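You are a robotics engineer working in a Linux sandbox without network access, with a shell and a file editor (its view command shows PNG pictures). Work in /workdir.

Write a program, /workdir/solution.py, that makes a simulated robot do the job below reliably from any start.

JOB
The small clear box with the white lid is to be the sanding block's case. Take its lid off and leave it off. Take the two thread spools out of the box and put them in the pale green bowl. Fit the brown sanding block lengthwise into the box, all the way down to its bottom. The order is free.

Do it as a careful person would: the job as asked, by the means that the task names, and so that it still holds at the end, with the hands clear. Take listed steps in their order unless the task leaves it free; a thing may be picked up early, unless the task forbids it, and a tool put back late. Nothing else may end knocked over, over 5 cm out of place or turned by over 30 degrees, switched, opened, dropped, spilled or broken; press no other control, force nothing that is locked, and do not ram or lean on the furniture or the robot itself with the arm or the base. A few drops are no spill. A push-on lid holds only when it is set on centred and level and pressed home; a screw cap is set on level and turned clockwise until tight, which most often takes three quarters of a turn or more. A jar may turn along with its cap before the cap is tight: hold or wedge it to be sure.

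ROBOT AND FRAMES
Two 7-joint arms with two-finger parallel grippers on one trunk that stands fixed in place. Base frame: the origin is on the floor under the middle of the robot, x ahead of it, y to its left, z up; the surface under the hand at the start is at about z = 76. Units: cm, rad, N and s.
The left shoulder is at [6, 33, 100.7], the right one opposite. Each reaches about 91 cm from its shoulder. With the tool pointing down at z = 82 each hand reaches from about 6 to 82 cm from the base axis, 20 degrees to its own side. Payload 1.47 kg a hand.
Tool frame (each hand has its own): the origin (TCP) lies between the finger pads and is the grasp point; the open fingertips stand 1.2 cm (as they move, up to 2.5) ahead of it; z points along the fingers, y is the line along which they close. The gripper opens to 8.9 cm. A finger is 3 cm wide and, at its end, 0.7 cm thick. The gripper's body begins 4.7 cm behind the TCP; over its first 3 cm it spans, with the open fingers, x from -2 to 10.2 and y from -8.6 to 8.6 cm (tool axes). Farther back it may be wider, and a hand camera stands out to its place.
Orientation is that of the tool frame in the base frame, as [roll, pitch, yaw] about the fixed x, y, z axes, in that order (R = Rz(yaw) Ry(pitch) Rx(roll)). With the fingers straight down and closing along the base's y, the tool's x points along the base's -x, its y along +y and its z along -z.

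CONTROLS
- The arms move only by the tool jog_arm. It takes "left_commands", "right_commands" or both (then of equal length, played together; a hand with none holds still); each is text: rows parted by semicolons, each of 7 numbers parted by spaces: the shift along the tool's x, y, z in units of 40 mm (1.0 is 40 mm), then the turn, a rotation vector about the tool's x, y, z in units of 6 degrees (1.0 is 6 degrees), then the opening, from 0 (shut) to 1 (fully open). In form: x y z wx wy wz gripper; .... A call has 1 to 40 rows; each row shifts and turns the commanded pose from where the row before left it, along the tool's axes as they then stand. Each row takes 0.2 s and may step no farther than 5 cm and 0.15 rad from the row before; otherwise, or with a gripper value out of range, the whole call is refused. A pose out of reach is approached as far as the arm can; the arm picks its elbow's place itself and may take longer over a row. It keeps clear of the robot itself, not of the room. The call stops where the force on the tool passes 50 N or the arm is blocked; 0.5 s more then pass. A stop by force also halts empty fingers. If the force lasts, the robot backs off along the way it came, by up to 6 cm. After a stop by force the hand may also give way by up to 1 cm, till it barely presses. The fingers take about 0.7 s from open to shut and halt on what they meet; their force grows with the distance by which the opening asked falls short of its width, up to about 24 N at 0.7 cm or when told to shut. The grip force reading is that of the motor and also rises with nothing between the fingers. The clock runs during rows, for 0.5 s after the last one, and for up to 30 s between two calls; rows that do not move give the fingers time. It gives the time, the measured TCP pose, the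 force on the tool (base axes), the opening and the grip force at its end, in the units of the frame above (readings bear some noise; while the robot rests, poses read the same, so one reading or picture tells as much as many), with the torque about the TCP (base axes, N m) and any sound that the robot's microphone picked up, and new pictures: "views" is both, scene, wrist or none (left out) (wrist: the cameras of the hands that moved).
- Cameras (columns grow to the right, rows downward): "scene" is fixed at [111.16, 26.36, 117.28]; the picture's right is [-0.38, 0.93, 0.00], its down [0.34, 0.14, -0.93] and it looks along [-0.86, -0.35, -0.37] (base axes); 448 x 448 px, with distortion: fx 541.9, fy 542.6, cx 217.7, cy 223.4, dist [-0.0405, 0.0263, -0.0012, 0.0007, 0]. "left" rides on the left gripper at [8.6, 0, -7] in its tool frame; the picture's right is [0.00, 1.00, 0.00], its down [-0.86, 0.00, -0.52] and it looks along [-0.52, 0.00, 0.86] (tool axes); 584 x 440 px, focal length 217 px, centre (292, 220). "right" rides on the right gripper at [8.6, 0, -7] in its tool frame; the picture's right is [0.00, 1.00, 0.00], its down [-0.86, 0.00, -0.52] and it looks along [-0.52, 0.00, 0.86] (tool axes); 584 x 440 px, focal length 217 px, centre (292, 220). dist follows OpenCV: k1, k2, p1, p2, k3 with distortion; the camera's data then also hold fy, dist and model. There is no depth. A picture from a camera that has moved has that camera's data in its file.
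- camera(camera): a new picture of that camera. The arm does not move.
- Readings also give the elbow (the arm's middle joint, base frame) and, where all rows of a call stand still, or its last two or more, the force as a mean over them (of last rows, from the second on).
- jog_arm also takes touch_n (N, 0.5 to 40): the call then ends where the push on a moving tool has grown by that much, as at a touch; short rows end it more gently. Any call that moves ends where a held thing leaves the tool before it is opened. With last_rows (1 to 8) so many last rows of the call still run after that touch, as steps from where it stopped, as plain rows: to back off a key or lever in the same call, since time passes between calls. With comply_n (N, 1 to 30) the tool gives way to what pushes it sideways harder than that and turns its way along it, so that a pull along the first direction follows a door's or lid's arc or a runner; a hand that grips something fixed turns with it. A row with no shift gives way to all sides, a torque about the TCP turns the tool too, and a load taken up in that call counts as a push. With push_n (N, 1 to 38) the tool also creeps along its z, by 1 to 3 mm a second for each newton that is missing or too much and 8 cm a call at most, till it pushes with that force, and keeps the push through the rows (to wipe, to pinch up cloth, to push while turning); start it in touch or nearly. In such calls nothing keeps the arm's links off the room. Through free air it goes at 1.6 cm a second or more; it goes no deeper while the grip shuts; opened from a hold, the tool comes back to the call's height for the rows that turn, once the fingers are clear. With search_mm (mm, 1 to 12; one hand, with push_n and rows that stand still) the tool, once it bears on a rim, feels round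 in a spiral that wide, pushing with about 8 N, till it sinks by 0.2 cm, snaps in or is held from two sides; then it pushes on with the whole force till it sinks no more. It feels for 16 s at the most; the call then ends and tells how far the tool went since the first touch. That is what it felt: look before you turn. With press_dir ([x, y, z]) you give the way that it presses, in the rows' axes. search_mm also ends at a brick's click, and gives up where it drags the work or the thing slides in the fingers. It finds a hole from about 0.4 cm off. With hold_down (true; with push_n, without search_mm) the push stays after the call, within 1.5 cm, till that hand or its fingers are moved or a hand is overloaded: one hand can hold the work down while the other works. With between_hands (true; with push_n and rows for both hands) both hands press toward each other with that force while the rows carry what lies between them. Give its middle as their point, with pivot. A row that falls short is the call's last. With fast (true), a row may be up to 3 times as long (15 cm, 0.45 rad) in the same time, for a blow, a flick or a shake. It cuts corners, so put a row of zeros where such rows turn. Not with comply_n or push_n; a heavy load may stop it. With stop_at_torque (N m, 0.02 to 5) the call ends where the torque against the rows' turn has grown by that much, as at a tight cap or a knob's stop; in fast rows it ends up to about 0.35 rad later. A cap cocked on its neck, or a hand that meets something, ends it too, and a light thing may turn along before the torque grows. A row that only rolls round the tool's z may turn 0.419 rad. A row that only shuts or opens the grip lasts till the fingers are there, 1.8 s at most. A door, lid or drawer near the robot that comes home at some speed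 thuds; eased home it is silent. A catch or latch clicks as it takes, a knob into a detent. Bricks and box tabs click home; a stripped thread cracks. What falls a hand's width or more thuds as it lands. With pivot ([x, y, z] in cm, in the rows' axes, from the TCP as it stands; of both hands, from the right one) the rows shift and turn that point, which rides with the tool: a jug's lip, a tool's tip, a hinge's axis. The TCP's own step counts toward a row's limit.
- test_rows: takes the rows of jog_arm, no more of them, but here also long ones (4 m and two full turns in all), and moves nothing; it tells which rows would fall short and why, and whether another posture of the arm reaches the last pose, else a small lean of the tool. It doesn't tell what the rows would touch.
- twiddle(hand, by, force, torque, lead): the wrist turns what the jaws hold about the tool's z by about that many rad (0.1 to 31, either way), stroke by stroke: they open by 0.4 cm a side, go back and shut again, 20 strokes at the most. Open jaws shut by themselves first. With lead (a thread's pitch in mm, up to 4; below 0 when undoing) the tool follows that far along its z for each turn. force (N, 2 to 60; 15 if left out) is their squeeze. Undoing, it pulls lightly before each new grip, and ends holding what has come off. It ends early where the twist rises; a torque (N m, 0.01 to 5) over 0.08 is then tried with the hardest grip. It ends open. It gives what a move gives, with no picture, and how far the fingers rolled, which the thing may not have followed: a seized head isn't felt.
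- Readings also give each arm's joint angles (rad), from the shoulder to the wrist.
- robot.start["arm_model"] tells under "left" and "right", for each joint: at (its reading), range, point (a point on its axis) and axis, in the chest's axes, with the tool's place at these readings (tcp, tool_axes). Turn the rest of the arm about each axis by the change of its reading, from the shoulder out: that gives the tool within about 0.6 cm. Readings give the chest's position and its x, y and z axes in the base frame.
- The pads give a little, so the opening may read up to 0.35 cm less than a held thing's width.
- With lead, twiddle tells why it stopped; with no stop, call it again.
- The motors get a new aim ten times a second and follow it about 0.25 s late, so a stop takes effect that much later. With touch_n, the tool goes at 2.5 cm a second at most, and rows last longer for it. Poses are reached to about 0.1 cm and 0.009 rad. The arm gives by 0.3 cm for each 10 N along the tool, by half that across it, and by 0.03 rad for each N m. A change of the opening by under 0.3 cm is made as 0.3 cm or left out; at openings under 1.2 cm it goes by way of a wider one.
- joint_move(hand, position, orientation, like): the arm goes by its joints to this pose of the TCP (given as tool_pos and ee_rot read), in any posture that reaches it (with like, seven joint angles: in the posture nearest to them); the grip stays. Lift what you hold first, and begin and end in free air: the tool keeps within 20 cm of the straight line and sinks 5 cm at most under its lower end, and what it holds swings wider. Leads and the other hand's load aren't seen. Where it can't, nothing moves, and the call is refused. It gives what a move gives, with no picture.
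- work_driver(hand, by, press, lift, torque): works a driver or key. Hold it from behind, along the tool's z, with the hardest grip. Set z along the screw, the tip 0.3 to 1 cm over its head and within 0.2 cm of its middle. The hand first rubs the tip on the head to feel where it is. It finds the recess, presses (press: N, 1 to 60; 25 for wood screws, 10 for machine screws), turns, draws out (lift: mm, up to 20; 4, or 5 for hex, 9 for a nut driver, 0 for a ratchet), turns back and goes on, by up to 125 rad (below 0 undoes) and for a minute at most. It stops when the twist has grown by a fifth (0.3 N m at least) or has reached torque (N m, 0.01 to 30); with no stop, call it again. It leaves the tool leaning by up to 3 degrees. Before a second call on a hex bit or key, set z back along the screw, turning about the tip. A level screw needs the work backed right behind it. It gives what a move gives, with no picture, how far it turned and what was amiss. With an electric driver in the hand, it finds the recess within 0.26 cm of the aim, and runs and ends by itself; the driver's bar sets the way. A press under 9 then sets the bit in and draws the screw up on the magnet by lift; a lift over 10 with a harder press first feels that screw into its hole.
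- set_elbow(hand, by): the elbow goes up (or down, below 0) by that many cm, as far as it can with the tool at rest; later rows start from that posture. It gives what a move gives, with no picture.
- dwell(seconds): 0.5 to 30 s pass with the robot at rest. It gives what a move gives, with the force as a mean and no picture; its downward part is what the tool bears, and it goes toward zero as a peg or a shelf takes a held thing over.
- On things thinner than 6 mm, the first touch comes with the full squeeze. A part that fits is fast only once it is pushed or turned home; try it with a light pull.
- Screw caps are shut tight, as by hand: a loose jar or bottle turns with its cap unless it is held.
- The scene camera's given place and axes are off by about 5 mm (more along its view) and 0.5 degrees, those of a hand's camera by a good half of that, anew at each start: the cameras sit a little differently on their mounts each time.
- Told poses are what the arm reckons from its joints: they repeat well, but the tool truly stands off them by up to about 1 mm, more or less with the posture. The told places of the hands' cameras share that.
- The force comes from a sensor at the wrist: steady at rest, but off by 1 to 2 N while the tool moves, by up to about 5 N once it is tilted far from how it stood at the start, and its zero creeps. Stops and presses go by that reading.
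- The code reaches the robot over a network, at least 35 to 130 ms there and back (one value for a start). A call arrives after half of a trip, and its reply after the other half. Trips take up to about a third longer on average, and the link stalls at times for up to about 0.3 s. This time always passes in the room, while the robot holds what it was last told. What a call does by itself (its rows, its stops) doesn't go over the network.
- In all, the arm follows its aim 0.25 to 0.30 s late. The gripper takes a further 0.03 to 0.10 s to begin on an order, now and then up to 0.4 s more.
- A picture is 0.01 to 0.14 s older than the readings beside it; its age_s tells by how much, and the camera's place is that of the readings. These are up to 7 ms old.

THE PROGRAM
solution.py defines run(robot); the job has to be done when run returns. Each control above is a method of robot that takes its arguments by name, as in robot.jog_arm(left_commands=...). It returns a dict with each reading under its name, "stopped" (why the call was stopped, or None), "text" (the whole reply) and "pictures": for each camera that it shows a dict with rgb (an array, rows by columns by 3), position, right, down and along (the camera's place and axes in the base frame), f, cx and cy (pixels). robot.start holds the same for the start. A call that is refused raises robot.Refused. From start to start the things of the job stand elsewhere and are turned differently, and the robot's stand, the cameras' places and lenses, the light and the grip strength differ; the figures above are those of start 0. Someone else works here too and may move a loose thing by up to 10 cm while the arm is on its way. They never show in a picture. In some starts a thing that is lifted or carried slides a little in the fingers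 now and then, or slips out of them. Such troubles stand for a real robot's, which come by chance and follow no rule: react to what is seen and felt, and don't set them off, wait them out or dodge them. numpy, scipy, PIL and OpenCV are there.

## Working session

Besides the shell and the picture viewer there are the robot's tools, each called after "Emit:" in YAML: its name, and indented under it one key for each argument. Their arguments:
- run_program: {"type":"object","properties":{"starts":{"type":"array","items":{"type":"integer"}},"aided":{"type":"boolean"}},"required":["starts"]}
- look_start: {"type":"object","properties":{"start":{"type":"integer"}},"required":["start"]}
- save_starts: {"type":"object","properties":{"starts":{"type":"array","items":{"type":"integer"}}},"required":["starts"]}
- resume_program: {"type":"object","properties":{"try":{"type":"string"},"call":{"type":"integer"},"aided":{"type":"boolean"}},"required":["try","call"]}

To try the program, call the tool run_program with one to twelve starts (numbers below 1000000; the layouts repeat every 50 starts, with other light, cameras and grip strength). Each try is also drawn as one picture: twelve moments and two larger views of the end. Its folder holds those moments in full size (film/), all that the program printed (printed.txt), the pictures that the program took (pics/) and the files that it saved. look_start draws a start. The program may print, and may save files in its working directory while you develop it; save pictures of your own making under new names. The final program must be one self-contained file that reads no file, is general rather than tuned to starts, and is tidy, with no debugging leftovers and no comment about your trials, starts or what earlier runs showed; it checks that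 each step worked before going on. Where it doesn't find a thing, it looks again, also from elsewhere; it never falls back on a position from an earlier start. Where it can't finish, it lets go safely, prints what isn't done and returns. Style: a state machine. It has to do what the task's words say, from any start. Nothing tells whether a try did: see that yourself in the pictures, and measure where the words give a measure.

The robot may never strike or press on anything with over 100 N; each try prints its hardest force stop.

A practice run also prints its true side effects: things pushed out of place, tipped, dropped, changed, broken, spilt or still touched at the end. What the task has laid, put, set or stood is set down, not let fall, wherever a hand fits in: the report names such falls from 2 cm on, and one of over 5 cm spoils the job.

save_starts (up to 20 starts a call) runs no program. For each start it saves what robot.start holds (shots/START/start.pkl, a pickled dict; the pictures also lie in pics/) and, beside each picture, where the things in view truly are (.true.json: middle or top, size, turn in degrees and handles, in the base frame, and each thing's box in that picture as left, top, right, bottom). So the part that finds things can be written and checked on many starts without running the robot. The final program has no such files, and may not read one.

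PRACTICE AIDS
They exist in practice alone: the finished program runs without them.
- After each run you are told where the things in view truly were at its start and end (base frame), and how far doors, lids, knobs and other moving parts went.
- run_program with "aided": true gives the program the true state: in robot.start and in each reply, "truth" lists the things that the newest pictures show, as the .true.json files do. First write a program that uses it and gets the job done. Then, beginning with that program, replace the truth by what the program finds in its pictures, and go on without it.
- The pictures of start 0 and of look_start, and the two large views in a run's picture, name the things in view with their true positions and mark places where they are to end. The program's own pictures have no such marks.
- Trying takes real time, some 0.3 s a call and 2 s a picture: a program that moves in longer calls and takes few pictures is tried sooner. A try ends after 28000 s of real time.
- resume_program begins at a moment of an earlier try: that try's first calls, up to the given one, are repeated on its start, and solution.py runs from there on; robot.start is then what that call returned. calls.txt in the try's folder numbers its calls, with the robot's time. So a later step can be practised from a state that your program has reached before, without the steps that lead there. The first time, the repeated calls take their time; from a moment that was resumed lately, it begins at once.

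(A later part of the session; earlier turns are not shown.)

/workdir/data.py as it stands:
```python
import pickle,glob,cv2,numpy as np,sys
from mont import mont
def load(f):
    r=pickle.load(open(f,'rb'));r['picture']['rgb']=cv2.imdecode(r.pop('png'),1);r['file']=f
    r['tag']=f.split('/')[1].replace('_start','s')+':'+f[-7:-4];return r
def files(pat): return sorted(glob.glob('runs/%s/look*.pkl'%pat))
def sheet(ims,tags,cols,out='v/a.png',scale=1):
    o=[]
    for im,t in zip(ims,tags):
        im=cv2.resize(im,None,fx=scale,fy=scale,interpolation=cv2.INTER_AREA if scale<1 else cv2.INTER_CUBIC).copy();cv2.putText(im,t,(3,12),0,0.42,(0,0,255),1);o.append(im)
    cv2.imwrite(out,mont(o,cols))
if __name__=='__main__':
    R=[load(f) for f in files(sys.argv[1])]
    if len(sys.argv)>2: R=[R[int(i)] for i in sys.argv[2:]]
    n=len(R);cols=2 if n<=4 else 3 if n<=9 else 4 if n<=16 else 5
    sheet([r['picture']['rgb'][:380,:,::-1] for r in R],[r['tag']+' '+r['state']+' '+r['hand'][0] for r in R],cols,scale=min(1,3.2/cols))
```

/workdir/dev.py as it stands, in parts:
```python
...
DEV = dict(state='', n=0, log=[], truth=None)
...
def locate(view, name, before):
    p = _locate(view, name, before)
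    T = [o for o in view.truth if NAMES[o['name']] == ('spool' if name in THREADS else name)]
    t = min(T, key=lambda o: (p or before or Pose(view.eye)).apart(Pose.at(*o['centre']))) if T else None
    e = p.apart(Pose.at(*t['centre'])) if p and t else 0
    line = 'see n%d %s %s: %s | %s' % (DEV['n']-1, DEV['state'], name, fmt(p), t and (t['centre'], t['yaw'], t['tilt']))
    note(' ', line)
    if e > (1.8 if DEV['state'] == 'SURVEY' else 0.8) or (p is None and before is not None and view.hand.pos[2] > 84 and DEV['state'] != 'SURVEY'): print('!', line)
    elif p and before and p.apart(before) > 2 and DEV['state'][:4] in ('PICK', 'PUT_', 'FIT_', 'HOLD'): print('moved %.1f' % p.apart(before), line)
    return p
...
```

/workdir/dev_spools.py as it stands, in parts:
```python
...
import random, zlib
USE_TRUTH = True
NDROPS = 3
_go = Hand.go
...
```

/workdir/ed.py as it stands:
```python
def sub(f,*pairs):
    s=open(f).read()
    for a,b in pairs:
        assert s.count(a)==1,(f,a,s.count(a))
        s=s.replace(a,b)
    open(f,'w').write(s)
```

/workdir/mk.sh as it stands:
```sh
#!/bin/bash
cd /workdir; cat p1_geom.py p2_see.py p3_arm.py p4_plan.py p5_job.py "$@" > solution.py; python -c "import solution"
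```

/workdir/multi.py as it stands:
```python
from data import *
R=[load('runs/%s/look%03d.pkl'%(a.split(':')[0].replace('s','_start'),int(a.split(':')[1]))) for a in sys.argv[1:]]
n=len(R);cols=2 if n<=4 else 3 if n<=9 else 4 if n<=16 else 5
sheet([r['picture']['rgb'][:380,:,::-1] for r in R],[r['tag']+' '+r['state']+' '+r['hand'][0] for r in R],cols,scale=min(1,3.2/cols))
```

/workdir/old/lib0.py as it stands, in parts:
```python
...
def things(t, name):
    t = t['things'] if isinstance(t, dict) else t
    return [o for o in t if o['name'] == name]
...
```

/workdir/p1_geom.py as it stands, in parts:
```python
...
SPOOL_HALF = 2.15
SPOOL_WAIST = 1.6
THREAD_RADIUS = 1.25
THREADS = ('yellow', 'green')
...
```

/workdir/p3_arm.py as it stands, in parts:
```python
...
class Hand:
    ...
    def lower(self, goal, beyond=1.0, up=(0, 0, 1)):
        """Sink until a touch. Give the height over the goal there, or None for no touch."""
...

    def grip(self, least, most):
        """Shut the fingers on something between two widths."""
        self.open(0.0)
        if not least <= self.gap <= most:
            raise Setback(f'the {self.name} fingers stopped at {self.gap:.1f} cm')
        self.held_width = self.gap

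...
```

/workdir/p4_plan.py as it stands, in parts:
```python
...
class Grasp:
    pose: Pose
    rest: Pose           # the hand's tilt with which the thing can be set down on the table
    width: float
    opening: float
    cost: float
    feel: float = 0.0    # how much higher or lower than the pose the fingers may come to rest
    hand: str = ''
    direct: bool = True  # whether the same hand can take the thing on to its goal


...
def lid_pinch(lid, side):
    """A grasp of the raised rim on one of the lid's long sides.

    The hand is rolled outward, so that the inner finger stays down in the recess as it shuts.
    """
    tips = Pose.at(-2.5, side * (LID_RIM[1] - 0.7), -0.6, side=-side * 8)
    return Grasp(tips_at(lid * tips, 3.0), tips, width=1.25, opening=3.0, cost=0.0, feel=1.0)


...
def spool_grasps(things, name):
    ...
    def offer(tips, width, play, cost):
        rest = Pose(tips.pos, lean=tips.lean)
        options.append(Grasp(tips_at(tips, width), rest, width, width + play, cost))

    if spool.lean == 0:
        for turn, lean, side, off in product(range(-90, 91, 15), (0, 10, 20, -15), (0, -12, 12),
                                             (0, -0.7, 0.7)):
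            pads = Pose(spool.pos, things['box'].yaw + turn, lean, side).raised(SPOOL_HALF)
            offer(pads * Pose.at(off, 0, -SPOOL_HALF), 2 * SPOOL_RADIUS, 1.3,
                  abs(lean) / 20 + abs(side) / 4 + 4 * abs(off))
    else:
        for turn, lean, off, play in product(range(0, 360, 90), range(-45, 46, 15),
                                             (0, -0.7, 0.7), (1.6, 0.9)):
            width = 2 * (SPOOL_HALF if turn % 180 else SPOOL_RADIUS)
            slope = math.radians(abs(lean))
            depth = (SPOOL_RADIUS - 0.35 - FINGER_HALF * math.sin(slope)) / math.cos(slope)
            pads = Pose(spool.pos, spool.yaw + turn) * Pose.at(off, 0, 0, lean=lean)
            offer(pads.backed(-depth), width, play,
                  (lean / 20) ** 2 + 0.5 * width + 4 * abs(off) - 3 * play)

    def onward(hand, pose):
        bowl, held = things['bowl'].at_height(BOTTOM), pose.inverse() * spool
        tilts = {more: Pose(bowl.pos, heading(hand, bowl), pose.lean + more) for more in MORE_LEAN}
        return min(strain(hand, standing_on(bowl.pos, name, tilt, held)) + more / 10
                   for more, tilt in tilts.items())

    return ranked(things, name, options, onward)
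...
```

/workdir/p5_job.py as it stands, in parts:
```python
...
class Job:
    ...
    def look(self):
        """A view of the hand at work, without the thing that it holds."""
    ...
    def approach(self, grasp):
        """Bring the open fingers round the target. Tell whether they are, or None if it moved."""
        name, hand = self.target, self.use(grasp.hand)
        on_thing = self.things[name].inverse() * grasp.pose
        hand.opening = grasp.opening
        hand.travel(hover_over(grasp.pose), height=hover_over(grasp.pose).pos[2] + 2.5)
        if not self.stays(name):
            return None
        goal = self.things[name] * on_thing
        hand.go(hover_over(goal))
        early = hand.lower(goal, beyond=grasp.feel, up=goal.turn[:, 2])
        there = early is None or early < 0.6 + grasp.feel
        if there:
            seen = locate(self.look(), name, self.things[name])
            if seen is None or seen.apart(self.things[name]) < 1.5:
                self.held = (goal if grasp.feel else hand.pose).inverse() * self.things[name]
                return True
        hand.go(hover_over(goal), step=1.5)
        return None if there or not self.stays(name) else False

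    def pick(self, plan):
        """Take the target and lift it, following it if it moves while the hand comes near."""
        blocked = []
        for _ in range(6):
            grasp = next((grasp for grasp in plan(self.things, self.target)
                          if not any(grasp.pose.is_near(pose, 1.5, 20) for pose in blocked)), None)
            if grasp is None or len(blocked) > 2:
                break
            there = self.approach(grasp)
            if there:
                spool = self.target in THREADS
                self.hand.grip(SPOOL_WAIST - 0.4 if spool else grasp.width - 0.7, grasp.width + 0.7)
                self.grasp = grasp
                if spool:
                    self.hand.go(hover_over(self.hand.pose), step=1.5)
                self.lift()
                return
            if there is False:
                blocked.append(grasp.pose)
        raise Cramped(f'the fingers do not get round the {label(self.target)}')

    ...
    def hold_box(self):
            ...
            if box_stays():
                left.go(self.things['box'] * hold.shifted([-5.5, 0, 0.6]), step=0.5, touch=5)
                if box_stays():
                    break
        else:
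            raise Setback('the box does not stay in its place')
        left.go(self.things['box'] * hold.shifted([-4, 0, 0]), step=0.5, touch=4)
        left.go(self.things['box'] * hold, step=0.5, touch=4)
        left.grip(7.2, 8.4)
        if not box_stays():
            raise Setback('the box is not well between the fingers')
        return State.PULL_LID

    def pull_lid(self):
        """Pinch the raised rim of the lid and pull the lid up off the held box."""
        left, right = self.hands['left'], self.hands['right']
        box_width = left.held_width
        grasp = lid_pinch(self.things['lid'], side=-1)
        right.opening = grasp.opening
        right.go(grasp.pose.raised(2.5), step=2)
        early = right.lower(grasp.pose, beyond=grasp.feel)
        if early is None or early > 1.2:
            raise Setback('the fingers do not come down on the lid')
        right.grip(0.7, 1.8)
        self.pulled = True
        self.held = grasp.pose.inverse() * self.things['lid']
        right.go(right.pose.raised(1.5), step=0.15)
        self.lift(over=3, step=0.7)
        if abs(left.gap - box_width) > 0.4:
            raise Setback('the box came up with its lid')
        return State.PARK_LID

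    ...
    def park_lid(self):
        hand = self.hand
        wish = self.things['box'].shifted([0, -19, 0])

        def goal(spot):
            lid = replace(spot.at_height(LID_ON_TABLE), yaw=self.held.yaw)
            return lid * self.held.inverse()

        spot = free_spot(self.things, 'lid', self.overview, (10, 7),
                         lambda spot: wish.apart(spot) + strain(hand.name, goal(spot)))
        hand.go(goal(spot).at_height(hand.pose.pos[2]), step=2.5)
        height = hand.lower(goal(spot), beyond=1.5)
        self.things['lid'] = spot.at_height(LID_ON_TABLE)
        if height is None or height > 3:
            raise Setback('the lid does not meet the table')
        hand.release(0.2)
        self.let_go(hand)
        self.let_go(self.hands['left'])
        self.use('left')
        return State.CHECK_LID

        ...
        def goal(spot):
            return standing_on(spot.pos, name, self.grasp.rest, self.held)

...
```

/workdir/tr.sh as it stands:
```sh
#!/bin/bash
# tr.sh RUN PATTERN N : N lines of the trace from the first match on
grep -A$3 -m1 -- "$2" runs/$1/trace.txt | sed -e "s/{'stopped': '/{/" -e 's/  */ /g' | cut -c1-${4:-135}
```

Emit:
run_program:
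  starts: [58,59,60,61,62,63,64,65]
  aided: true

```text
start 58: the program ran to its end; ended at 378 s after 200 calls; force stops 0; side effects: thread spool was dropped, not set down; thread spool was let fall 7 cm into its place; picture: runs/033_start58/film.png
truly, at the start (base frame, cm): notions box middle [63.0, -10.0, 79.0], turned 0.0 degrees; thread spool middle [60.0, -10.0, 78.5], turned -90.0 degrees; bead bowl middle [56.6, 5.3, 78.6], turned 31.0 degrees; thread spool middle [66.0, -10.0, 78.5], turned -90.0 degrees; sanding block middle [75.6, 6.3, 77.5], turned 110.0 degrees; lid middle [63.0, -10.0, 81.9], turned 0.0 degrees
truly, at the end (base frame, cm): notions box middle [63.5, -9.9, 79.0], turned 1.0 degrees; thread spool middle [57.8, 6.4, 77.8], turned -147.0 degrees; bead bowl middle [56.6, 5.3, 78.6], turned 31.0 degrees; thread spool middle [55.5, 4.5, 78.5], turned -53.0 degrees; sanding block middle [63.5, -9.9, 78.6], turned -179.0 degrees; lid middle [64.0, -28.0, 77.8], turned 0.0 degrees
truly, parts that move: third clamp jaw turns from 0 (shut) to 34 (open) degrees: -0 at the start, -0 to -0 on the way, -0 at the end; fourth clamp jaw turns from 0 (shut) to 34 (open) degrees: -0 at the start, -0 to -0 on the way, -0 at the end; second clamp jaw turns from 0 (shut) to 34 (open) degrees: -0 at the start, -0 to -0 on the way, -0 at the end; first clamp jaw turns from 0 (shut) to 34 (open) degrees: -0 at the start, -0 to -0 on the way, -0 at the end; fifth clamp jaw turns from 0 (shut) to 34 (open) degrees: -0 at the start, -0 to -0 on the way, -0 at the end; glue stick slides from 0 (shut) to 60 (open) mm: 0 at the start, 0 to 0 on the way, 0 at the end
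n8 PARK_LID: forced drop 0.00
n12 PARK_LID: forced drop 0.00
n20 PUT_SPOOL: forced drop 0.53
n25 PUT_SPOOL: forced drop 0.56
Done: the lid off the box; both spools in the bowl; the block down in the box
looks 41 cpu 13 press [0.51, 1.21, 0.48]

start 59: the program ran to its end; ended at 359 s after 208 calls; force stops 0; side effects: none; picture: runs/033_start59/film.png
truly, at the start (base frame, cm): notions box middle [63.0, -10.0, 79.0], turned 0.0 degrees; thread spool middle [60.0, -10.0, 78.5], turned -90.0 degrees; bead bowl middle [54.2, 31.5, 78.6], turned -121.0 degrees; thread spool middle [66.0, -10.0, 78.5], turned -90.0 degrees; sanding block middle [61.4, 2.0, 77.5], turned 4.0 degrees; lid middle [63.0, -10.0, 81.9], turned 0.0 degrees; glue stick middle [82.3, -29.9, 77.4], slid to 0.0 (shut 0.0, open 6.0); glue gun middle [93.6, -33.2, 77.4], turned 6.0 degrees
truly, at the end (base frame, cm): notions box middle [58.9, -10.3, 79.0], turned -18.0 degrees; thread spool middle [52.9, 31.6, 78.5], turned 175.0 degrees; bead bowl middle [54.3, 31.5, 78.6], turned -121.0 degrees; thread spool middle [56.3, 31.6, 78.5], turned 177.0 degrees; sanding block middle [58.9, -10.3, 78.6], turned -18.0 degrees; lid middle [51.3, -20.7, 76.8], turned 18.0 degrees; first clamp jaw middle [75.4, 49.1, 76.5], turned to -0.0 degrees (shut 0.0, open 34.0)
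truly, parts that move: glue stick slides from 0 (shut) to 60 (open) mm: 0 at the start, 0 to 0 on the way, 0 at the end; first clamp jaw turns from 0 (shut) to 34 (open) degrees: -0 at the start, -0 to -0 on the way, -0 at the end; third clamp jaw turns from 0 (shut) to 34 (open) degrees: -0 at the start, -0 to -0 on the way, -0 at the end; fourth clamp jaw turns from 0 (shut) to 34 (open) degrees: -0 at the start, -0 to -0 on the way, -0 at the end; second clamp jaw turns from 0 (shut) to 34 (open) degrees: -0 at the start, -0 to -0 on the way, -0 at the end; fifth clamp jaw turns from 0 (shut) to 34 (open) degrees: -0 at the start, -0 to -0 on the way, -0 at the end; glue gun switch slides from 0 (shut) to 6 (open) mm: -0 at the start, -0 to -0 on the way, -0 at the end
n8 PARK_LID: forced drop 0.08
n13 PICK_LID: the right fingers stopped at 0.3 cm
n18 PICK_LID: the right fingers stopped at 0.3 cm
n23 PUT_SPOOL: forced drop 0.00
n28 PUT_SPOOL: forced drop 0.00
Done: the lid off the box; both spools in the bowl; the block down in the box
looks 48 cpu 16 press [0.51, 0.91, 0.46]

start 60: the program ran to its end; ended at 493 s after 286 calls; force stops 0; side effects: none; picture: runs/033_start60/film.png
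truly, at the start (base frame, cm): notions box middle [58.0, -10.0, 79.0], turned 0.0 degrees; bead bowl middle [50.8, 5.1, 78.6], turned 175.0 degrees; thread spool middle [61.0, -10.0, 78.5], turned -90.0 degrees; sanding block middle [67.4, 10.5, 77.5], turned 148.0 degrees; lid middle [58.0, -10.0, 81.9], turned 0.0 degrees
truly, at the end (base frame, cm): notions box middle [58.6, -9.0, 79.0], turned -3.0 degrees; thread spool middle [49.2, 5.9, 78.5], turned -164.0 degrees; bead bowl middle [50.7, 5.1, 78.6], turned 175.0 degrees; thread spool middle [52.5, 4.4, 78.5], turned -110.0 degrees; sanding block middle [58.7, -9.0, 78.6], turned 177.0 degrees; lid middle [58.2, -30.2, 77.8], turned 1.0 degrees
truly, parts that move: first clamp jaw turns from 0 (shut) to 34 (open) degrees: -0 at the start, -0 to -0 on the way, -0 at the end; second clamp jaw turns from 0 (shut) to 34 (open) degrees: -0 at the start, -0 to -0 on the way, -0 at the end; third clamp jaw turns from 0 (shut) to 34 (open) degrees: -0 at the start, -0 to -0 on the way, -0 at the end; fourth clamp jaw turns from 0 (shut) to 34 (open) degrees: -0 at the start, -0 to -0 on the way, -0 at the end; fifth clamp jaw turns from 0 (shut) to 34 (open) degrees: -0 at the start, -0 to -0 on the way, -0 at the end; glue stick slides from 0 (shut) to 60 (open) mm: 0 at the start, 0 to 0 on the way, 0 at the end; glue gun switch slides from 0 (shut) to 6 (open) mm: -0 at the start, -0 to -0 on the way, -0 at the end
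n8 PARK_LID: forced drop 0.12
! see n11 PICK_LID lid: 59.7 -16.4 82.8 y7 l-0 s0 | ([60.0, -18.0, 79.8], 8.0, 40)
! see n13 PICK_LID lid: 59.7 -16.3 82.8 y7 l-0 s0 | ([60.1, -17.7, 79.8], 8.0, 40)
! see n15 PICK_LID lid: 59.8 -16.0 82.8 y7 l-0 s0 | ([60.1, -17.5, 79.8], 8.0, 40)
! see n17 PICK_LID lid: 59.9 -15.9 82.8 y7 l-0 s0 | ([60.2, -17.4, 79.8], 7.0, 40)
! see n19 PICK_LID lid: 60.0 -15.7 82.8 y7 l-0 s0 | ([60.2, -17.2, 79.8], 7.0, 40)
! see n21 PICK_LID lid: 59.9 -15.5 82.8 y6 l-0 s0 | ([60.2, -17.1, 79.8], 7.0, 40)
n22 PICK_LID: the fingers do not get round the lid
! see n25 PICK_LID lid: None | ([60.4, -17.1, 79.8], 7.0, 40)
n26 PARK_LID: forced drop 0.00
! see n29 PICK_LID lid: None | ([58.6, -15.3, 80.1], 1.0, 46)
n34 PUT_SPOOL: forced drop 0.33
n39 PICK_SPOOL: the left hand lost what it held
n44 PUT_SPOOL: forced drop 0.00
Done: the lid off the box; both spools in the bowl; the block down in the box
looks 64 cpu 20 press [0.55, 1.26, 0.52]

start 61: the program ran to its end; ended at 371 s after 212 calls; force stops 0; side effects: none; picture: runs/033_start61/film.png
truly, at the start (base frame, cm): notions box middle [53.0, -10.0, 79.0], turned 0.0 degrees; thread spool middle [50.0, -10.0, 78.5], turned -90.0 degrees; bead bowl middle [45.8, 19.4, 78.6], turned -162.0 degrees; thread spool middle [56.0, -10.0, 78.5], turned -90.0 degrees; sanding block middle [54.5, 4.3, 77.5], turned -141.0 degrees; lid middle [53.0, -10.0, 81.9], turned 0.0 degrees
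truly, at the end (base frame, cm): notions box middle [53.4, -10.6, 79.0], turned 5.0 degrees; thread spool middle [44.4, 19.8, 78.5], turned -34.0 degrees; bead bowl middle [45.8, 19.4, 78.6], turned -162.0 degrees; thread spool middle [47.6, 18.7, 78.5], turned -109.0 degrees; sanding block middle [53.4, -10.6, 78.6], turned -175.0 degrees; lid middle [52.1, -32.1, 77.8], turned 0.0 degrees; spring clamp middle [64.3, 25.5, 76.5], turned -75.0 degrees
truly, parts that move: first clamp jaw turns from 0 (shut) to 34 (open) degrees: -0 at the start, -0 to -0 on the way, -0 at the end; second clamp jaw turns from 0 (shut) to 34 (open) degrees: -0 at the start, -0 to -0 on the way, -0 at the end; third clamp jaw turns from 0 (shut) to 34 (open) degrees: -0 at the start, -0 to -0 on the way, -0 at the end; fourth clamp jaw turns from 0 (shut) to 34 (open) degrees: -0 at the start, -0 to -0 on the way, -0 at the end; fifth clamp jaw turns from 0 (shut) to 34 (open) degrees: -0 at the start, -0 to -0 on the way, -0 at the end; glue stick slides from 0 (shut) to 60 (open) mm: 0 at the start, 0 to 0 on the way, 0 at the end
n8 PARK_LID: forced drop 0.30
n12 PARK_LID: forced drop 0.01
n20 PUT_SPOOL: forced drop 0.00
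n25 PUT_SPOOL: forced drop 0.00
held n39 -3.4 0.0 -3.6 y-0 l30 s-0 -> -4.0 0.0 -4.1 y-1 l28 s0
Done: the lid off the box; both spools in the bowl; the block down in the box
looks 45 cpu 14 press [0.52, 1.16, 0.47]

start 62: the program ran to its end; ended at 420 s after 239 calls; force stops 0; side effects: none; picture: runs/033_start62/film.png
truly, at the start (base frame, cm): notions box middle [58.0, -10.0, 79.0], turned 0.0 degrees; thread spool middle [55.0, -10.0, 78.5], turned -90.0 degrees; bead bowl middle [54.9, 26.7, 78.6], turned 172.0 degrees; thread spool middle [61.0, -10.0, 78.5], turned -90.0 degrees; sanding block middle [65.1, 11.8, 77.5], turned -76.0 degrees; lid middle [58.0, -10.0, 81.9], turned 0.0 degrees; glue stick middle [77.3, -29.9, 77.4], slid to 0.0 (shut 0.0, open 6.0)
truly, at the end (base frame, cm): notions box middle [58.4, -10.1, 79.0], turned -2.0 degrees; thread spool middle [53.6, 26.7, 78.5], turned -178.0 degrees; bead bowl middle [54.9, 26.7, 78.6], turned 172.0 degrees; thread spool middle [56.8, 26.3, 78.5], turned -89.0 degrees; sanding block middle [58.5, -10.1, 78.6], turned -2.0 degrees; lid middle [58.0, -32.3, 77.8], turned 0.0 degrees; first clamp jaw middle [70.4, 49.1, 76.5], turned to -0.0 degrees (shut 0.0, open 34.0); spring clamp middle [71.0, 47.8, 76.5], turned 10.0 degrees; second clamp jaw middle [71.2, 44.3, 76.5], turned to -0.0 degrees (shut 0.0, open 34.0); spring clamp middle [71.2, 42.9, 76.5], turned -12.0 degrees; third clamp jaw middle [69.8, 38.4, 76.5], turned to -0.0 degrees (shut 0.0, open 34.0); spring clamp middle [70.6, 37.3, 76.5], turned 22.0 degrees; fourth clamp jaw middle [71.5, 33.3, 76.5], turned to -0.0 degrees (shut 0.0, open 34.0); spring clamp middle [71.3, 32.0, 76.5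], turned -24.0 degrees
truly, parts that move: glue stick slides from 0 (shut) to 60 (open) mm: 0 at the start, 0 to 0 on the way, 0 at the end; first clamp jaw turns from 0 (shut) to 34 (open) degrees: -0 at the start, -0 to -0 on the way, -0 at the end; second clamp jaw turns from 0 (shut) to 34 (open) degrees: -0 at the start, -0 to -0 on the way, -0 at the end; third clamp jaw turns from 0 (shut) to 34 (open) degrees: -0 at the start, -0 to -0 on the way, -0 at the end; fourth clamp jaw turns from 0 (shut) to 34 (open) degrees: -0 at the start, -0 to -0 on the way, -0 at the end; fifth clamp jaw turns from 0 (shut) to 34 (open) degrees: -0 at the start, -0 to -0 on the way, -0 at the end; glue gun switch slides from 0 (shut) to 6 (open) mm: -0 at the start, -0 to -0 on the way, -0 at the end
n8 PARK_LID: forced drop 0.09
n12 PICK_LID: the right fingers stopped at 0.0 cm
n16 PARK_LID: forced drop 0.08
n24 PUT_SPOOL: forced drop 0.09
! see n25 CHECK_LID yellow: 55.0 -7.4 78.5 y0 l0 s0 | ([55.0, -8.7, 78.8], -97.0, 48)
n27 PICK_SPOOL: the fingers do not get round the yellow spool
n31 PUT_SPOOL: forced drop 0.00
Done: the lid off the box; both spools in the bowl; the block down in the box
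looks 51 cpu 15 press [0.49, 1.22, 0.49]

start 63: the program ran to its end; ended at 379 s after 216 calls; force stops 0; side effects: thread spool was dropped, not set down; thread spool was let fall 8 cm into its place; picture: runs/033_start63/film.png
truly, at the start (base frame, cm): notions box middle [58.0, -5.0, 79.0], turned 0.0 degrees; thread spool middle [55.0, -5.0, 78.5], turned -90.0 degrees; bead bowl middle [57.6, 10.5, 78.6], turned -62.0 degrees; thread spool middle [61.0, -5.0, 78.5], turned -90.0 degrees; sanding block middle [72.2, 9.5, 77.5], turned 80.0 degrees; lid middle [58.0, -5.0, 81.9], turned 0.0 degrees; glue stick middle [77.3, -24.9, 77.4], slid to 0.0 (shut 0.0, open 6.0)
truly, at the end (base frame, cm): notions box middle [58.4, -4.7, 79.0], turned 2.0 degrees; thread spool middle [57.4, 10.4, 77.8], turned -27.0 degrees; bead bowl middle [57.9, 10.4, 78.6], turned -61.0 degrees; thread spool middle [59.7, 9.5, 78.5], turned -122.0 degrees; sanding block middle [58.5, -4.7, 78.6], turned 2.0 degrees; lid middle [58.0, -26.0, 77.8], turned 0.0 degrees; third clamp jaw middle [69.8, 43.4, 76.5], turned to -0.0 degrees (shut 0.0, open 34.0); spring clamp middle [70.6, 42.3, 76.5], turned 22.0 degrees; sponge middle [71.0, -62.5, 77.6]; spring clamp middle [71.3, 37.0, 76.5], turned -24.0 degrees; fourth clamp jaw middle [71.5, 38.3, 76.5], turned to -0.0 degrees (shut 0.0, open 34.0); spring clamp middle [69.3, 30.5, 76.5], turned -75.0 degrees
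truly, parts that move: glue stick slides from 0 (shut) to 60 (open) mm: 0 at the start, 0 to 0 on the way, 0 at the end; third clamp jaw turns from 0 (shut) to 34 (open) degrees: -0 at the start, -0 to -0 on the way, -0 at the end; first clamp jaw turns from 0 (shut) to 34 (open) degrees: -0 at the start, -0 to -0 on the way, -0 at the end; second clamp jaw turns from 0 (shut) to 34 (open) degrees: -0 at the start, -0 to -0 on the way, -0 at the end; fourth clamp jaw turns from 0 (shut) to 34 (open) degrees: -0 at the start, -0 to -0 on the way, -0 at the end; fifth clamp jaw turns from 0 (shut) to 34 (open) degrees: -0 at the start, -0 to -0 on the way, -0 at the end
n8 PARK_LID: forced drop 0.05
n12 PARK_LID: forced drop 0.16
n20 PUT_SPOOL: forced drop 0.75
n25 PUT_SPOOL: forced drop 0.00
n35 PICK_BLOCK: the right hand lost what it held
Done: the lid off the box; both spools in the bowl; the block down in the box
looks 47 cpu 15 press [0.41, 1.17, 0.41]

start 64: the program ran to its end; ended at 705 s after 417 calls; force stops 0; side effects: thread spool was dropped, not set down; picture: runs/033_start64/film.png
truly, at the start (base frame, cm): notions box middle [63.0, -10.0, 79.0], turned 0.0 degrees; thread spool middle [60.0, -10.0, 78.5], turned -90.0 degrees; bead bowl middle [60.1, 33.6, 78.6], turned 65.0 degrees; thread spool middle [66.0, -10.0, 78.5], turned -90.0 degrees; sanding block middle [67.3, 12.3, 77.5], turned 171.0 degrees; lid middle [63.0, -10.0, 81.9], turned 0.0 degrees; spring clamp middle [74.3, 25.5, 76.5], turned -75.0 degrees; fifth clamp jaw middle [75.5, 26.1, 76.5], turned to -0.0 degrees (shut 0.0, open 34.0)
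truly, at the end (base frame, cm): notions box middle [63.3, -10.2, 79.0], turned 2.0 degrees; thread spool middle [18.6, -1.5, 6.0], turned 103.0 degrees; bead bowl middle [60.4, 33.5, 78.6], turned 64.0 degrees; thread spool middle [58.9, 33.5, 78.5], turned -14.0 degrees; sanding block middle [63.4, -10.2, 78.6], turned -178.0 degrees; lid middle [61.9, -30.1, 77.8], turned 0.0 degrees; first clamp jaw middle [75.4, 49.1, 76.5], turned to -0.0 degrees (shut 0.0, open 34.0)
truly, parts that move: fifth clamp jaw turns from 0 (shut) to 34 (open) degrees: -0 at the start, -0 to -0 on the way, -0 at the end; first clamp jaw turns from 0 (shut) to 34 (open) degrees: -0 at the start, -0 to -0 on the way, -0 at the end; third clamp jaw turns from 0 (shut) to 34 (open) degrees: -0 at the start, -0 to -0 on the way, -0 at the end; fourth clamp jaw turns from 0 (shut) to 34 (open) degrees: -0 at the start, -0 to -0 on the way, -0 at the end; second clamp jaw turns from 0 (shut) to 34 (open) degrees: -0 at the start, -0 to -0 on the way, -0 at the end; glue stick slides from 0 (shut) to 60 (open) mm: 0 at the start, 0 to 0 on the way, 0 at the end
ECK_SPOOLS yellow: 47.7 38.8 78.5 y0 l0 s0 | ([50.2, 40.4, 94.5], -95.0, 68)
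! see n33 PICK_SPOOL yellow: 46.4 37.0 78.5 y0 l0 s0 | ([47.7, 37.7, 85.0], -88.0, 90)
! see n34 PICK_SPOOL yellow: None | ([46.3, 35.7, 84.9], -89.0, 90)
! see n35 PICK_SPOOL yellow: None | ([36.0, 35.8, 94.6], -95.0, 68)
! see n36 PICK_SPOOL yellow: None | ([35.9, 42.8, 102.5], -95.0, 68)
! see n37 PICK_SPOOL yellow: None | ([36.0, 28.9, 102.6], -95.0, 68)
n38 PICK_SPOOL: the yellow spool is not where it was
! see n39 CHECK_LID yellow: 48.2 -19.8 78.5 y0 l0 s0 | ([52.1, -13.8, 95.5], -95.0, 68)
! see n41 PICK_SPOOL yellow: 46.7 -21.9 78.5 y0 l0 s0 | ([48.2, -21.1, 85.0], -88.0, 90)
! see n42 PICK_SPOOL yellow: None | ([46.8, -23.1, 85.0], -88.0, 90)
! see n43 PICK_SPOOL yellow: None | ([36.3, -23.1, 94.5], -95.0, 68)
! see n44 PICK_SPOOL yellow: None | ([36.1, -16.2, 102.5], -95.0, 68)
! see n45 PICK_SPOOL yellow: None | ([66.1, -10.3, 78.5], -88.0, 0)
n46 PICK_SPOOL: the yellow spool is not where it was
! see n47 CHECK_LID yellow: 48.2 -20.1 78.5 y0 l0 s0 | ([52.1, -14.1, 95.5], -95.0, 68)
! see n49 PICK_SPOOL yellow: 46.7 -22.1 78.5 y0 l0 s0 | ([48.1, -21.5, 84.9], -88.0, 90)
! see n50 PICK_SPOOL yellow: None | ([46.7, -23.4, 85.0], -88.0, 90)
! see n51 PICK_SPOOL yellow: None | ([36.3, -23.4, 94.7], -95.0, 68)
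! see n52 PICK_SPOOL yellow: None | ([36.3, -16.3, 102.5], -95.0, 68)
! see n53 PICK_SPOOL yellow: None | ([66.1, -10.3, 78.5], -88.0, 0)
n54 PICK_SPOOL: the yellow spool is not where it was
! see n55 CHECK_LID yellow: 47.9 -20.1 78.5 y0 l0 s0 | ([52.0, -14.0, 95.7], -95.0, 68)
! see n57 PICK_SPOOL yellow: 46.4 -21.9 78.5 y0 l0 s0 | ([47.8, -21.3, 85.0], -88.0, 90)
! see n58 PICK_SPOOL yellow: None | ([46.3, -23.1, 85.1], -87.0, 90)
! see n59 PICK_SPOOL yellow: None | ([36.0, -23.1, 94.6], -94.0, 68)
! see n60 PICK_SPOOL yellow: None | ([35.8, -16.0, 102.5], -94.0, 68)
! see n61 PICK_SPOOL yellow: None | ([66.1, -10.3, 78.5], -88.0, 0)
n62 PICK_SPOOL: the yellow spool is not where it was
! see n73 CHECK_SPOOLS yellow: 46.5 36.1 78.5 y0 l0 s0 | ([61.2, 41.3, 95.6], -93.0, 68)
! see n74 PICK_SPOOL yellow: None | ([46.5, 34.9, 84.9], -86.0, 90)
! see n75 PICK_SPOOL yellow: None | ([35.9, 34.9, 94.6], -93.0, 69)
! see n76 PICK_SPOOL yellow: None | ([36.1, 42.0, 102.6], -93.0, 68)
! see n77 PICK_SPOOL yellow: None | ([35.9, 27.8, 102.6], -93.0, 68)
n78 PICK_SPOOL: the yellow spool is not where it was
Not done: both spools in the bowl
looks 133 cpu 40 press [0.52, 1.23, 0.5]

start 65: the program ran to its end; ended at 447 s after 245 calls; force stops 0; side effects: none; picture: runs/033_start65/film.png
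truly, at the start (base frame, cm): notions box middle [58.0, -15.0, 79.0], turned 0.0 degrees; thread spool middle [55.0, -15.0, 78.5], turned -90.0 degrees; bead bowl middle [51.2, 24.9, 78.6], turned 46.0 degrees; thread spool middle [61.0, -15.0, 78.5], turned -90.0 degrees; sanding block middle [46.6, 1.0, 77.5], turned -116.0 degrees; lid middle [58.0, -15.0, 81.9], turned 0.0 degrees; glue stick middle [77.3, -34.9, 77.4], slid to 0.0 (shut 0.0, open 6.0)
truly, at the end (base frame, cm): notions box middle [58.2, -15.2, 79.0], turned 1.0 degrees; thread spool middle [53.0, 24.4, 77.8], turned -3.0 degrees; bead bowl middle [51.6, 24.8, 78.6], turned 47.0 degrees; thread spool middle [50.1, 24.2, 78.5], turned -17.0 degrees; sanding block middle [58.2, -15.2, 78.6], turned -179.0 degrees; lid middle [58.1, -36.3, 77.8], turned 0.0 degrees
truly, parts that move: glue stick slides from 0 (shut) to 60 (open) mm: 0 at the start, 0 to 0 on the way, 0 at the end; first clamp jaw turns from 0 (shut) to 34 (open) degrees: -0 at the start, -0 to -0 on the way, -0 at the end; second clamp jaw turns from 0 (shut) to 34 (open) degrees: -0 at the start, -0 to -0 on the way, -0 at the end; third clamp jaw turns from 0 (shut) to 34 (open) degrees: -0 at the start, -0 to -0 on the way, -0 at the end; fourth clamp jaw turns from 0 (shut) to 34 (open) degrees: -0 at the start, -0 to -0 on the way, -0 at the end; fifth clamp jaw turns from 0 (shut) to 34 (open) degrees: -0 at the start, -0 to -0 on the way, -0 at the end
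n8 PARK_LID: forced drop 0.03
n12 PARK_LID: forced drop 0.16
! see n15 PICK_LID lid: None | ([58.0, -18.6, 82.2], 0.0, 19)
n20 PUT_SPOOL: forced drop 0.00
n25 PUT_SPOOL: forced drop 0.00
n28 PICK_SPOOL: the fingers do not get round the yellow spool
n30 PICK_SPOOL: the fingers do not get round the yellow spool
Done: the lid off the box; both spools in the bowl; the block down in the box
looks 51 cpu 16 press [0.53, 1.25, 0.51]
```

```bash
cd /workdir && head -12 runs/033_start64/printed.txt | cut -c1-130; grep -n 'PUT_SPOOL [0-9]' runs/033_start64/trace.txt | head -4; awk '/^PUT_SPOOL/{n++} n==2' runs/033_start64/trace.txt | head -16 | sed -e 's/  */ /g' | cut -c1-130; echo; ./tr.sh 033_start59 'PARK_LID' 200 120 | grep -v '^ [0-9.]* l\|bowl\|block' | head -48
```

```text
n8 PARK_LID: forced drop 0.00
n12 PARK_LID: forced drop 0.08
n20 PUT_SPOOL: forced drop 0.77
! see n21 CHECK_LID yellow: None | ([66.1, -10.3, 78.5], -88.0, 0)
n25 PUT_SPOOL: forced drop 0.00
! see n32 CHECK_SPOOLS yellow: 47.7 38.8 78.5 y0 l0 s0 | ([50.2, 40.4, 94.5], -95.0, 68)
! see n33 PICK_SPOOL yellow: 46.4 37.0 78.5 y0 l0 s0 | ([47.7, 37.7, 85.0], -88.0, 90)
! see n34 PICK_SPOOL yellow: None | ([46.3, 35.7, 84.9], -89.0, 90)
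! see n35 PICK_SPOOL yellow: None | ([36.0, 35.8, 94.6], -95.0, 68)
! see n36 PICK_SPOOL yellow: None | ([35.9, 42.8, 102.5], -95.0, 68)
! see n37 PICK_SPOOL yellow: None | ([36.0, 28.9, 102.6], -95.0, 68)
n38 PICK_SPOOL: the yellow spool is not where it was
126:PUT_SPOOL 181s n20 left [ 59.98 -10.48  80.95] 2 10 0 4.1 3.8
160:PUT_SPOOL 215s n25 left [61.6  23.72 80.95] -58 0 0 4.1 0.4
193:PUT_SPOOL 247s n30 left [47.7  15.89 79.05] 24 0 0 4.4 -3.3
418:PUT_SPOOL 507s n96 left [ 66.13 -10.24  80.93] -73 20 0 4.1 5.0
PUT_SPOOL 215s n25 left [61.6 23.72 80.95] -58 0 0 4.1 0.4
 216.4 l [61.6 23.63 88.24] -58 -0 0 F [0.1, -0.2, 0.5] gap 2.75 
 217.8 l [61.6 23.63 88.24] -58 -0 0 F [0.0, -0.2, 0.7] gap 4.03 
 219.6 l [61.6 23.63 88.24] -58 -0 0 F [0.1, -0.1, 0.6] gap 4.03 
 221.2 l [61.6 23.63 88.24] -58 -0 0 F [0.0, -0.1, 0.7] gap 0.0 
RECOVER 221s n25
 222.6 l [61.6 23.63 88.24] -58 -0 0 F [0.0, -0.2, 0.7] gap 1.28 
 223.4 l [61.58 23.6 88.97] -58 -0 0 F [0.1, -0.1, 0.5] gap 1.28 
SURVEY 223s n25
 226.1 l [ 41.04 6.17 110.09] -0 30 -0 F [0.2, -0.3, 0.6] gap 8.88 
 see n25 SURVEY bowl: 60.3 33.7 76.0 y0 l0 s0 | ([60.1, 33.6, 78.6], 65.0, 0)
 see n25 SURVEY block: 67.4 12.3 77.5 y-8 l-0 s0 | ([67.3, 12.3, 77.5], 171.0, 0)
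 see n25 SURVEY box: 62.9 -10.4 76.0 y2 l-0 s0 | ([63.1, -10.4, 79.0], 2.0, 0)
CHECK_LID 226s n26
 228.7 l [ 51.85 -10.48 95.92] -0 22 -0 F [0.1, -0.3, 0.7] gap 8.88 
 see n26 CHECK_LID lid: 62.1 -30.2 78.7 y-0 l-0 s0 | ([61.9, -30.1, 77.8], 0.0, 0)

PARK_LID 60s n8
 61.2 r [ 60.36 -16.25 88.17] -0 0 8 F [-0.2, -0.1, -0.4] gap 1.23 
 62.6 r [ 60.36 -16.25 88.16] -0 0 8 F [-0.3, -0.3, -0.1] gap 4.0 
 64.4 r [ 60.36 -16.25 88.16] -0 0 8 F [-0.1, -0.3, -0.2] gap 4.05 
 66.0 r [ 60.36 -16.25 88.16] -0 0 8 F [-0.1, -0.3, -0.2] gap 0.0 
RECOVER 66s n8
 67.4 r [ 60.36 -16.25 88.16] -0 0 8 F [-0.2, -0.3, -0.1] gap 1.28 
 68.2 r [ 60.35 -16.23 88.95] -0 0 8 F [-0.5, -0.3, -0.3] gap 1.28 
SURVEY 74s n8
 76.8 r [ 40.09 -50.17 103.9 ] -0 -0 0 F [-0.1, 0.0, -0.2] gap 1.28 
 see n8 SURVEY box: 58.3 -9.7 76.0 y-17 l-0 s0 | ([58.5, -10.1, 79.0], -17.0, 0)
CHECK_LID 79s n9
 see n9 CHECK_LID lid: 51.6 -21.3 78.7 y17 l-0 s0 | ([51.7, -21.9, 76.8], 17.0, 180)
PICK_LID 82s n10
 88.6 r [ 50.78 -27.18 88.99] 17 -0 8 F [-0.3, -0.3, -0.4] gap 2.99 
 89.6 r [ 50.69 -27.17 86.57] 17 -0 8 F [-0.2, -0.3, 0.0] gap 2.99 
 see n10 PICK_LID lid: 51.9 -22.0 78.0 y17 l-2 s-1 | ([51.7, -21.9, 76.8], 17.0, 180)
 90.7 r [ 51.35 -27.78 86.43] 17 -1 7 F [-0.3, -0.4, 0.0] gap 2.99 
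 see n11 PICK_LID lid: 51.9 -22.0 77.9 y17 l-2 s-1 | ([51.7, -21.9, 76.8], 17.0, 180)
 91.8 r [ 51.43 -27.75 86.54] 17 -2 7 F [0.2, -0.3, 0.1] gap 2.99 
 94.6 r [ 51.05 -27.19 81.18] 17 -2 7 F [-0.3, -0.3, 0.0] gap 2.99 4 
 98.2 r [ 50.9 -26.92 78.96] 17 -2 7 F [-0.4, -0.2, 0.0] gap 2.99 3 
 see n12 PICK_LID lid: None | ([51.7, -21.9, 76.8], 17.0, 180)
 100.1 r [ 51. -26.93 79.17] 17 -2 7 F [-0.5, -0.8, 3.7] gap 0.29 
RECOVER 100s n13
 101.5 r [ 50.89 -26.95 78.98] 17 -2 7 F [-0.2, -0.4, 0.8] gap 1.28 
 103.4 r [ 50.89 -26.95 88.95] 17 -2 7 F [-0.4, -0.2, -0.2] gap 1.28 
SURVEY 103s n13
 105.8 r [ 40. -50.05 103.95] 0 -0 0 F [-0.1, 0.2, 0.3] gap 1.28 
 see n13 SURVEY box: 58.2 -9.7 76.0 y-17 l-0 s0 | ([58.5, -10.1, 79.0], -17.0, 0)
CHECK_LID 109s n14
 see n14 CHECK_LID lid: 51.4 -20.7 78.7 y18 l-0 s0 | ([51.5, -21.3, 76.8], 18.0, 180)
PICK_LID 111s n15
 118.9 r [ 50.71 -26.61 88.98] 18 -0 8 F [-0.3, -0.3, -0.4] gap 2.99 
 119.9 r [ 50.7 -26.57 86.58] 18 -0 8 F [-0.1, -0.2, -0.1] gap 2.99 
 see n15 PICK_LID lid: 51.7 -21.3 78.0 y18 l-2 s-1 | ([51.5, -21.3, 76.8], 18.0, 180)
 121.0 r [ 51.08 -26.92 86.51] 18 -2 7 F [-0.4, 0.1, -0.1] gap 2.99 
 see n16 PICK_LID lid: 51.7 -21.4 78.0 y18 l-1 s-2 | ([51.5, -21.3, 76.8], 18.0, 180)
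 122.2 r [ 51.08 -27.05 86.51] 18 -1 6 F [-0.4, -0.2, -0.1] gap 2.99 
 125.0 r [ 50.79 -26.5 81.24] 17 -1 7 F [-0.1, -0.1, -0.2] gap 2.99 4 
 128.6 r [ 50.7 -26.38 79. ] 17 -1 7 F [-0.4, -0.1, 0.1] gap 2.99 3 
 see n17 PICK_LID lid: None | ([51.5, -21.3, 76.8], 18.0, 180)
 130.4 r [ 50.68 -26.37 79.05] 17 -1 6 F [-0.1, -0.5, 1.2] gap 0.29 
RECOVER 130s n18
 131.8 r [ 50.66 -26.37 79. ] 17 -1 6 F [-0.4, -0.2, 0.2] gap 1.28 
 133.8 r [ 50.64 -26.35 88.99] 17 -1 6 F [-0.2, -0.2, -0.5] gap 1.28 
SURVEY 134s n18
 136.4 r [ 40.06 -49.98 104.14] 0 -0 -0 F [-0.1, 0.1, -0.1] gap 1.28 
```

```bash
cd /workdir && sed -n 183,216p runs/033_start64/trace.txt | sed -e 's/  */ /g' | cut -c1-125; python multi.py 033s64:29 033s64:30 033s64:31 033s64:39
```

```text
 234.7 l [47.9 15.95 89.01] 24 0 0 F [0.0, -0.1, 0.7] gap 4.43 
 235.7 l [47.61 15.84 86.53] 24 0 -0 F [0.0, -0.2, 0.8] gap 4.43 
 see n28 PICK_SPOOL yellow: 47.6 15.9 77.6 y28 l90 s0 | ([47.6, 16.0, 77.4], -61.0, 90)
 236.9 l [47.59 15.91 86.45] 28 -0 -0 F [0.1, -0.2, 0.7] gap 4.43 
 240.1 l [47.55 15.94 80.24] 28 -0 0 F [0.2, -0.3, 0.8] gap 4.41 4 
 242.3 l [47.55 15.9 79.09] 28 0 0 F [0.2, -0.3, 0.7] gap 4.43 3 
 see n29 PICK_SPOOL yellow: 47.6 15.8 77.6 y28 l90 s0 | ([47.6, 16.0, 77.4], -61.0, 90)
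 244.3 l [47.52 15.91 79.08] 28 0 0 F [0.2, -0.2, 0.8] gap 1.64 
 245.9 l [47.57 15.94 86.46] 28 -0 0 F [0.1, -0.3, 0.5] gap 1.64 
 246.7 l [47.54 15.92 87.41] 28 -0 0 F [0.1, -0.2, 0.4] gap 1.64 
PUT_SPOOL 247s n30 left [47.7 15.89 79.05] 24 0 0 4.4 -3.3
 249.6 l [61.58 33.47 87.52] 1 16 -0 F [0.1, -0.2, 0.5] gap 1.64 
 see n30 PUT_SPOOL bowl: 60.2 33.6 76.0 y0 l0 s0 | ([60.1, 33.6, 78.6], 65.0, 0)
 251.3 l [61.47 33.73 87.37] 1 16 0 F [0.3, -0.2, 0.7] gap 1.64 
 254.6 l [61.37 33.55 80.96] 1 16 0 F [0.0, -0.2, 0.5] gap 1.64 4 
 256.9 l [61.35 33.63 79.91] 1 16 -0 F [0.3, -0.1, 1.0] gap 1.64 3 {'stopped': 'stopped in row 9 (left hand): the force on th
 258.6 l [61.33 33.63 79.9 ] 1 16 -0 F [-0.3, 0.1, 0.6] gap 3.67 
 260.6 l [61.34 33.62 88.95] 1 16 -0 F [0.0, -0.1, 0.5] gap 3.67 
CHECK_SPOOLS 261s n31
 262.2 l [49.19 33.64 96. ] 0 23 0 F [0.1, -0.3, 0.2] gap 3.67 
 see n31 CHECK_SPOOLS bowl: 60.6 33.5 76.0 y0 l0 s0 | ([60.4, 33.5, 78.6], 64.0, 0)
 see n31 CHECK_SPOOLS yellow: None | ([49.8, 32.6, 94.5], -95.0, 67)
 263.7 l [49.66 41.46 95.99] -0 22 -0 F [0.2, -0.3, 0.6] gap 3.67 
 see n32 CHECK_SPOOLS yellow: 47.7 38.8 78.5 y0 l0 s0 | ([50.2, 40.4, 94.5], -95.0, 68)
PICK_SPOOL 264s n33
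 265.9 l [47.65 38.81 88.94] 2 0 0 F [-0.1, -0.5, 0.7] gap 4.07 
 266.9 l [47.71 38.91 86.57] 2 -0 0 F [0.3, -0.4, 0.5] gap 4.07 
 see n33 PICK_SPOOL yellow: 46.4 37.0 78.5 y0 l0 s0 | ([47.7, 37.7, 85.0], -88.0, 90)
 268.6 l [47.66 38.82 89.02] 2 -0 0 F [0.1, -0.5, 0.7] gap 4.07 
 269.4 l [46.39 37.17 88.97] 2 -0 -0 F [0.3, 0.0, 0.5] gap 4.07 
 270.5 l [46.37 36.97 86.5 ] 2 0 0 F [0.1, -0.3, 0.8] gap 4.07 
 see n34 PICK_SPOOL yellow: None | ([46.3, 35.7, 84.9], -89.0, 90)
 271.8 l [46.34 36.97 88.99] 2 0 0 F [0.0, -0.5, 0.4] gap 4.07 
 274.0 l [35.48 37.01 96.05] -0 22 -0 F [0.2, -0.1, 0.6] gap 4.07 
```

View /workdir/v/a.png

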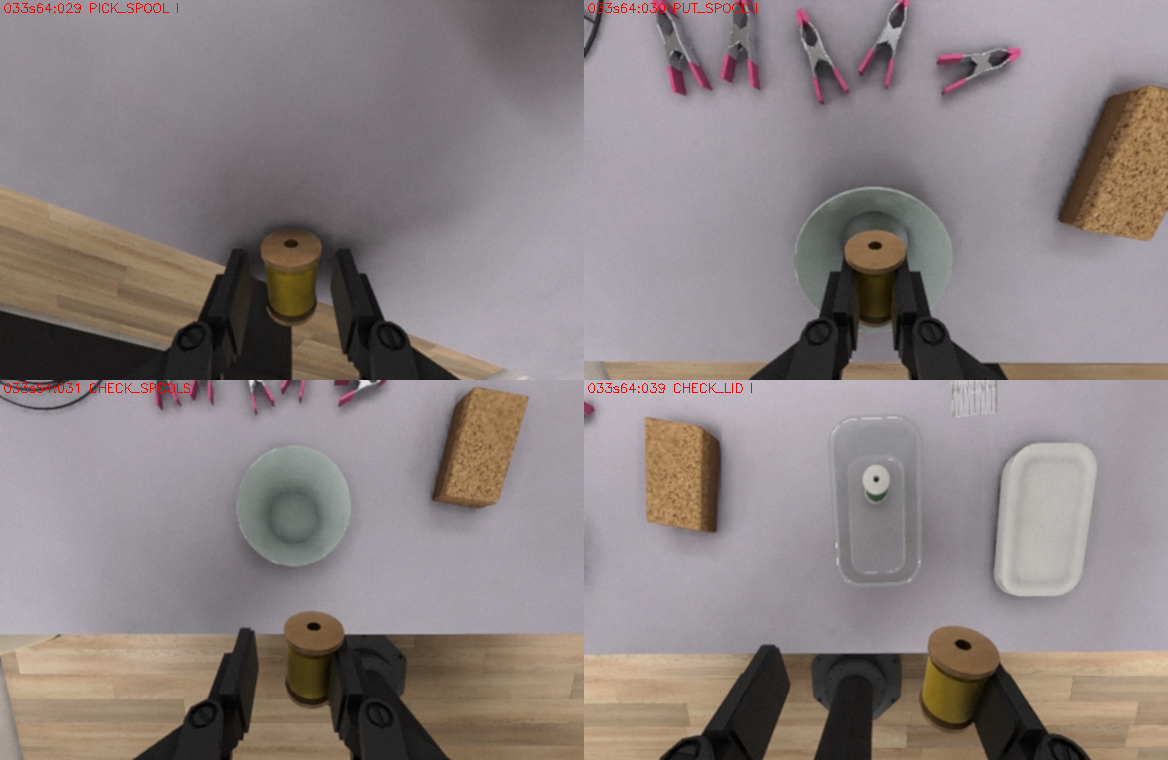

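```bash
cd /workdir && python - <<'EOF'
from ed import sub
sub('p4_plan.py',
("""                                             (0, -0.7, 0.7), (1.6, 0.9)):
""","""                                             (0, -0.9, 0.9), (1.6, 0.9)):
            if turn % 180 == 0 and off == 0:
                continue  # a finger would stick between the flanges
"""),
("0.5 * width + 4 * abs(off) - 3 * play","2 * abs(off) - 3 * play"),
("""    feel: float = 0.0    # how much higher or lower than the pose the fingers may come to rest
""","""    feel: float = 0.0    # how much higher or lower than the pose the fingers may come to rest
    slack: float = 0.7   # how much the gap of the shut fingers may differ from the width
"""),
("width=1.25, opening=3.0, cost=0.0, feel=1.0)","width=1.0, opening=3.0, cost=0.0, feel=1.0,\n                 slack=0.85)"))
sub('p5_job.py',
("seen = locate(self.look(), name, self.things[name])\n            if seen is None or","seen = None if grasp.feel else locate(self.look(), name, self.things[name])\n            if seen is None or"),
("""                spool = self.target in THREADS
                self.hand.grip(SPOOL_WAIST - 0.4 if spool else grasp.width - 0.7, grasp.width + 0.7)
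                self.grasp = grasp
                if spool:
""","""                self.hand.grip(grasp.width, grasp.slack)
                self.grasp = grasp
                if self.target in THREADS:
"""),
("left.grip(7.2, 8.4)","left.grip(width=7.8, slack=0.6)"),
("right.grip(0.7, 1.8)","right.grip(grasp.width, grasp.slack)"),
("height = hand.lower(goal(spot), beyond=1.5)","height = hand.lower(goal(spot), beyond=2.0)"))
sub('p4_plan.py',("width, width + play, cost))\n\n    if spool.lean","width, width + play, cost, slack=1.4))\n\n    if spool.lean"))
sub('p3_arm.py',("""    def grip(self, least, most):
        \"\"\"Shut the fingers on something between two widths.\"\"\"""","""    def grip(self, width, slack):
        \"\"\"Shut the fingers on something of about this width.\"\"\""""),
("if not least <= self.gap <= most:","if abs(self.gap - width) > slack:"))
sub('p1_geom.py',("SPOOL_WAIST = 1.6\n",""))
sub('dev_spools.py',("USE_TRUTH = True","USE_TRUTH = False"),("NDROPS = 3","NDROPS = 2"))
sub('dev.py',(": print('!', line)",": DEV['bangs'] = DEV.get('bangs', 0) + 1; DEV['bangs'] < 7 and print('!', line)"))
EOF
./mk.sh dev.py dev_spools.py
```

```text
(no output)
```

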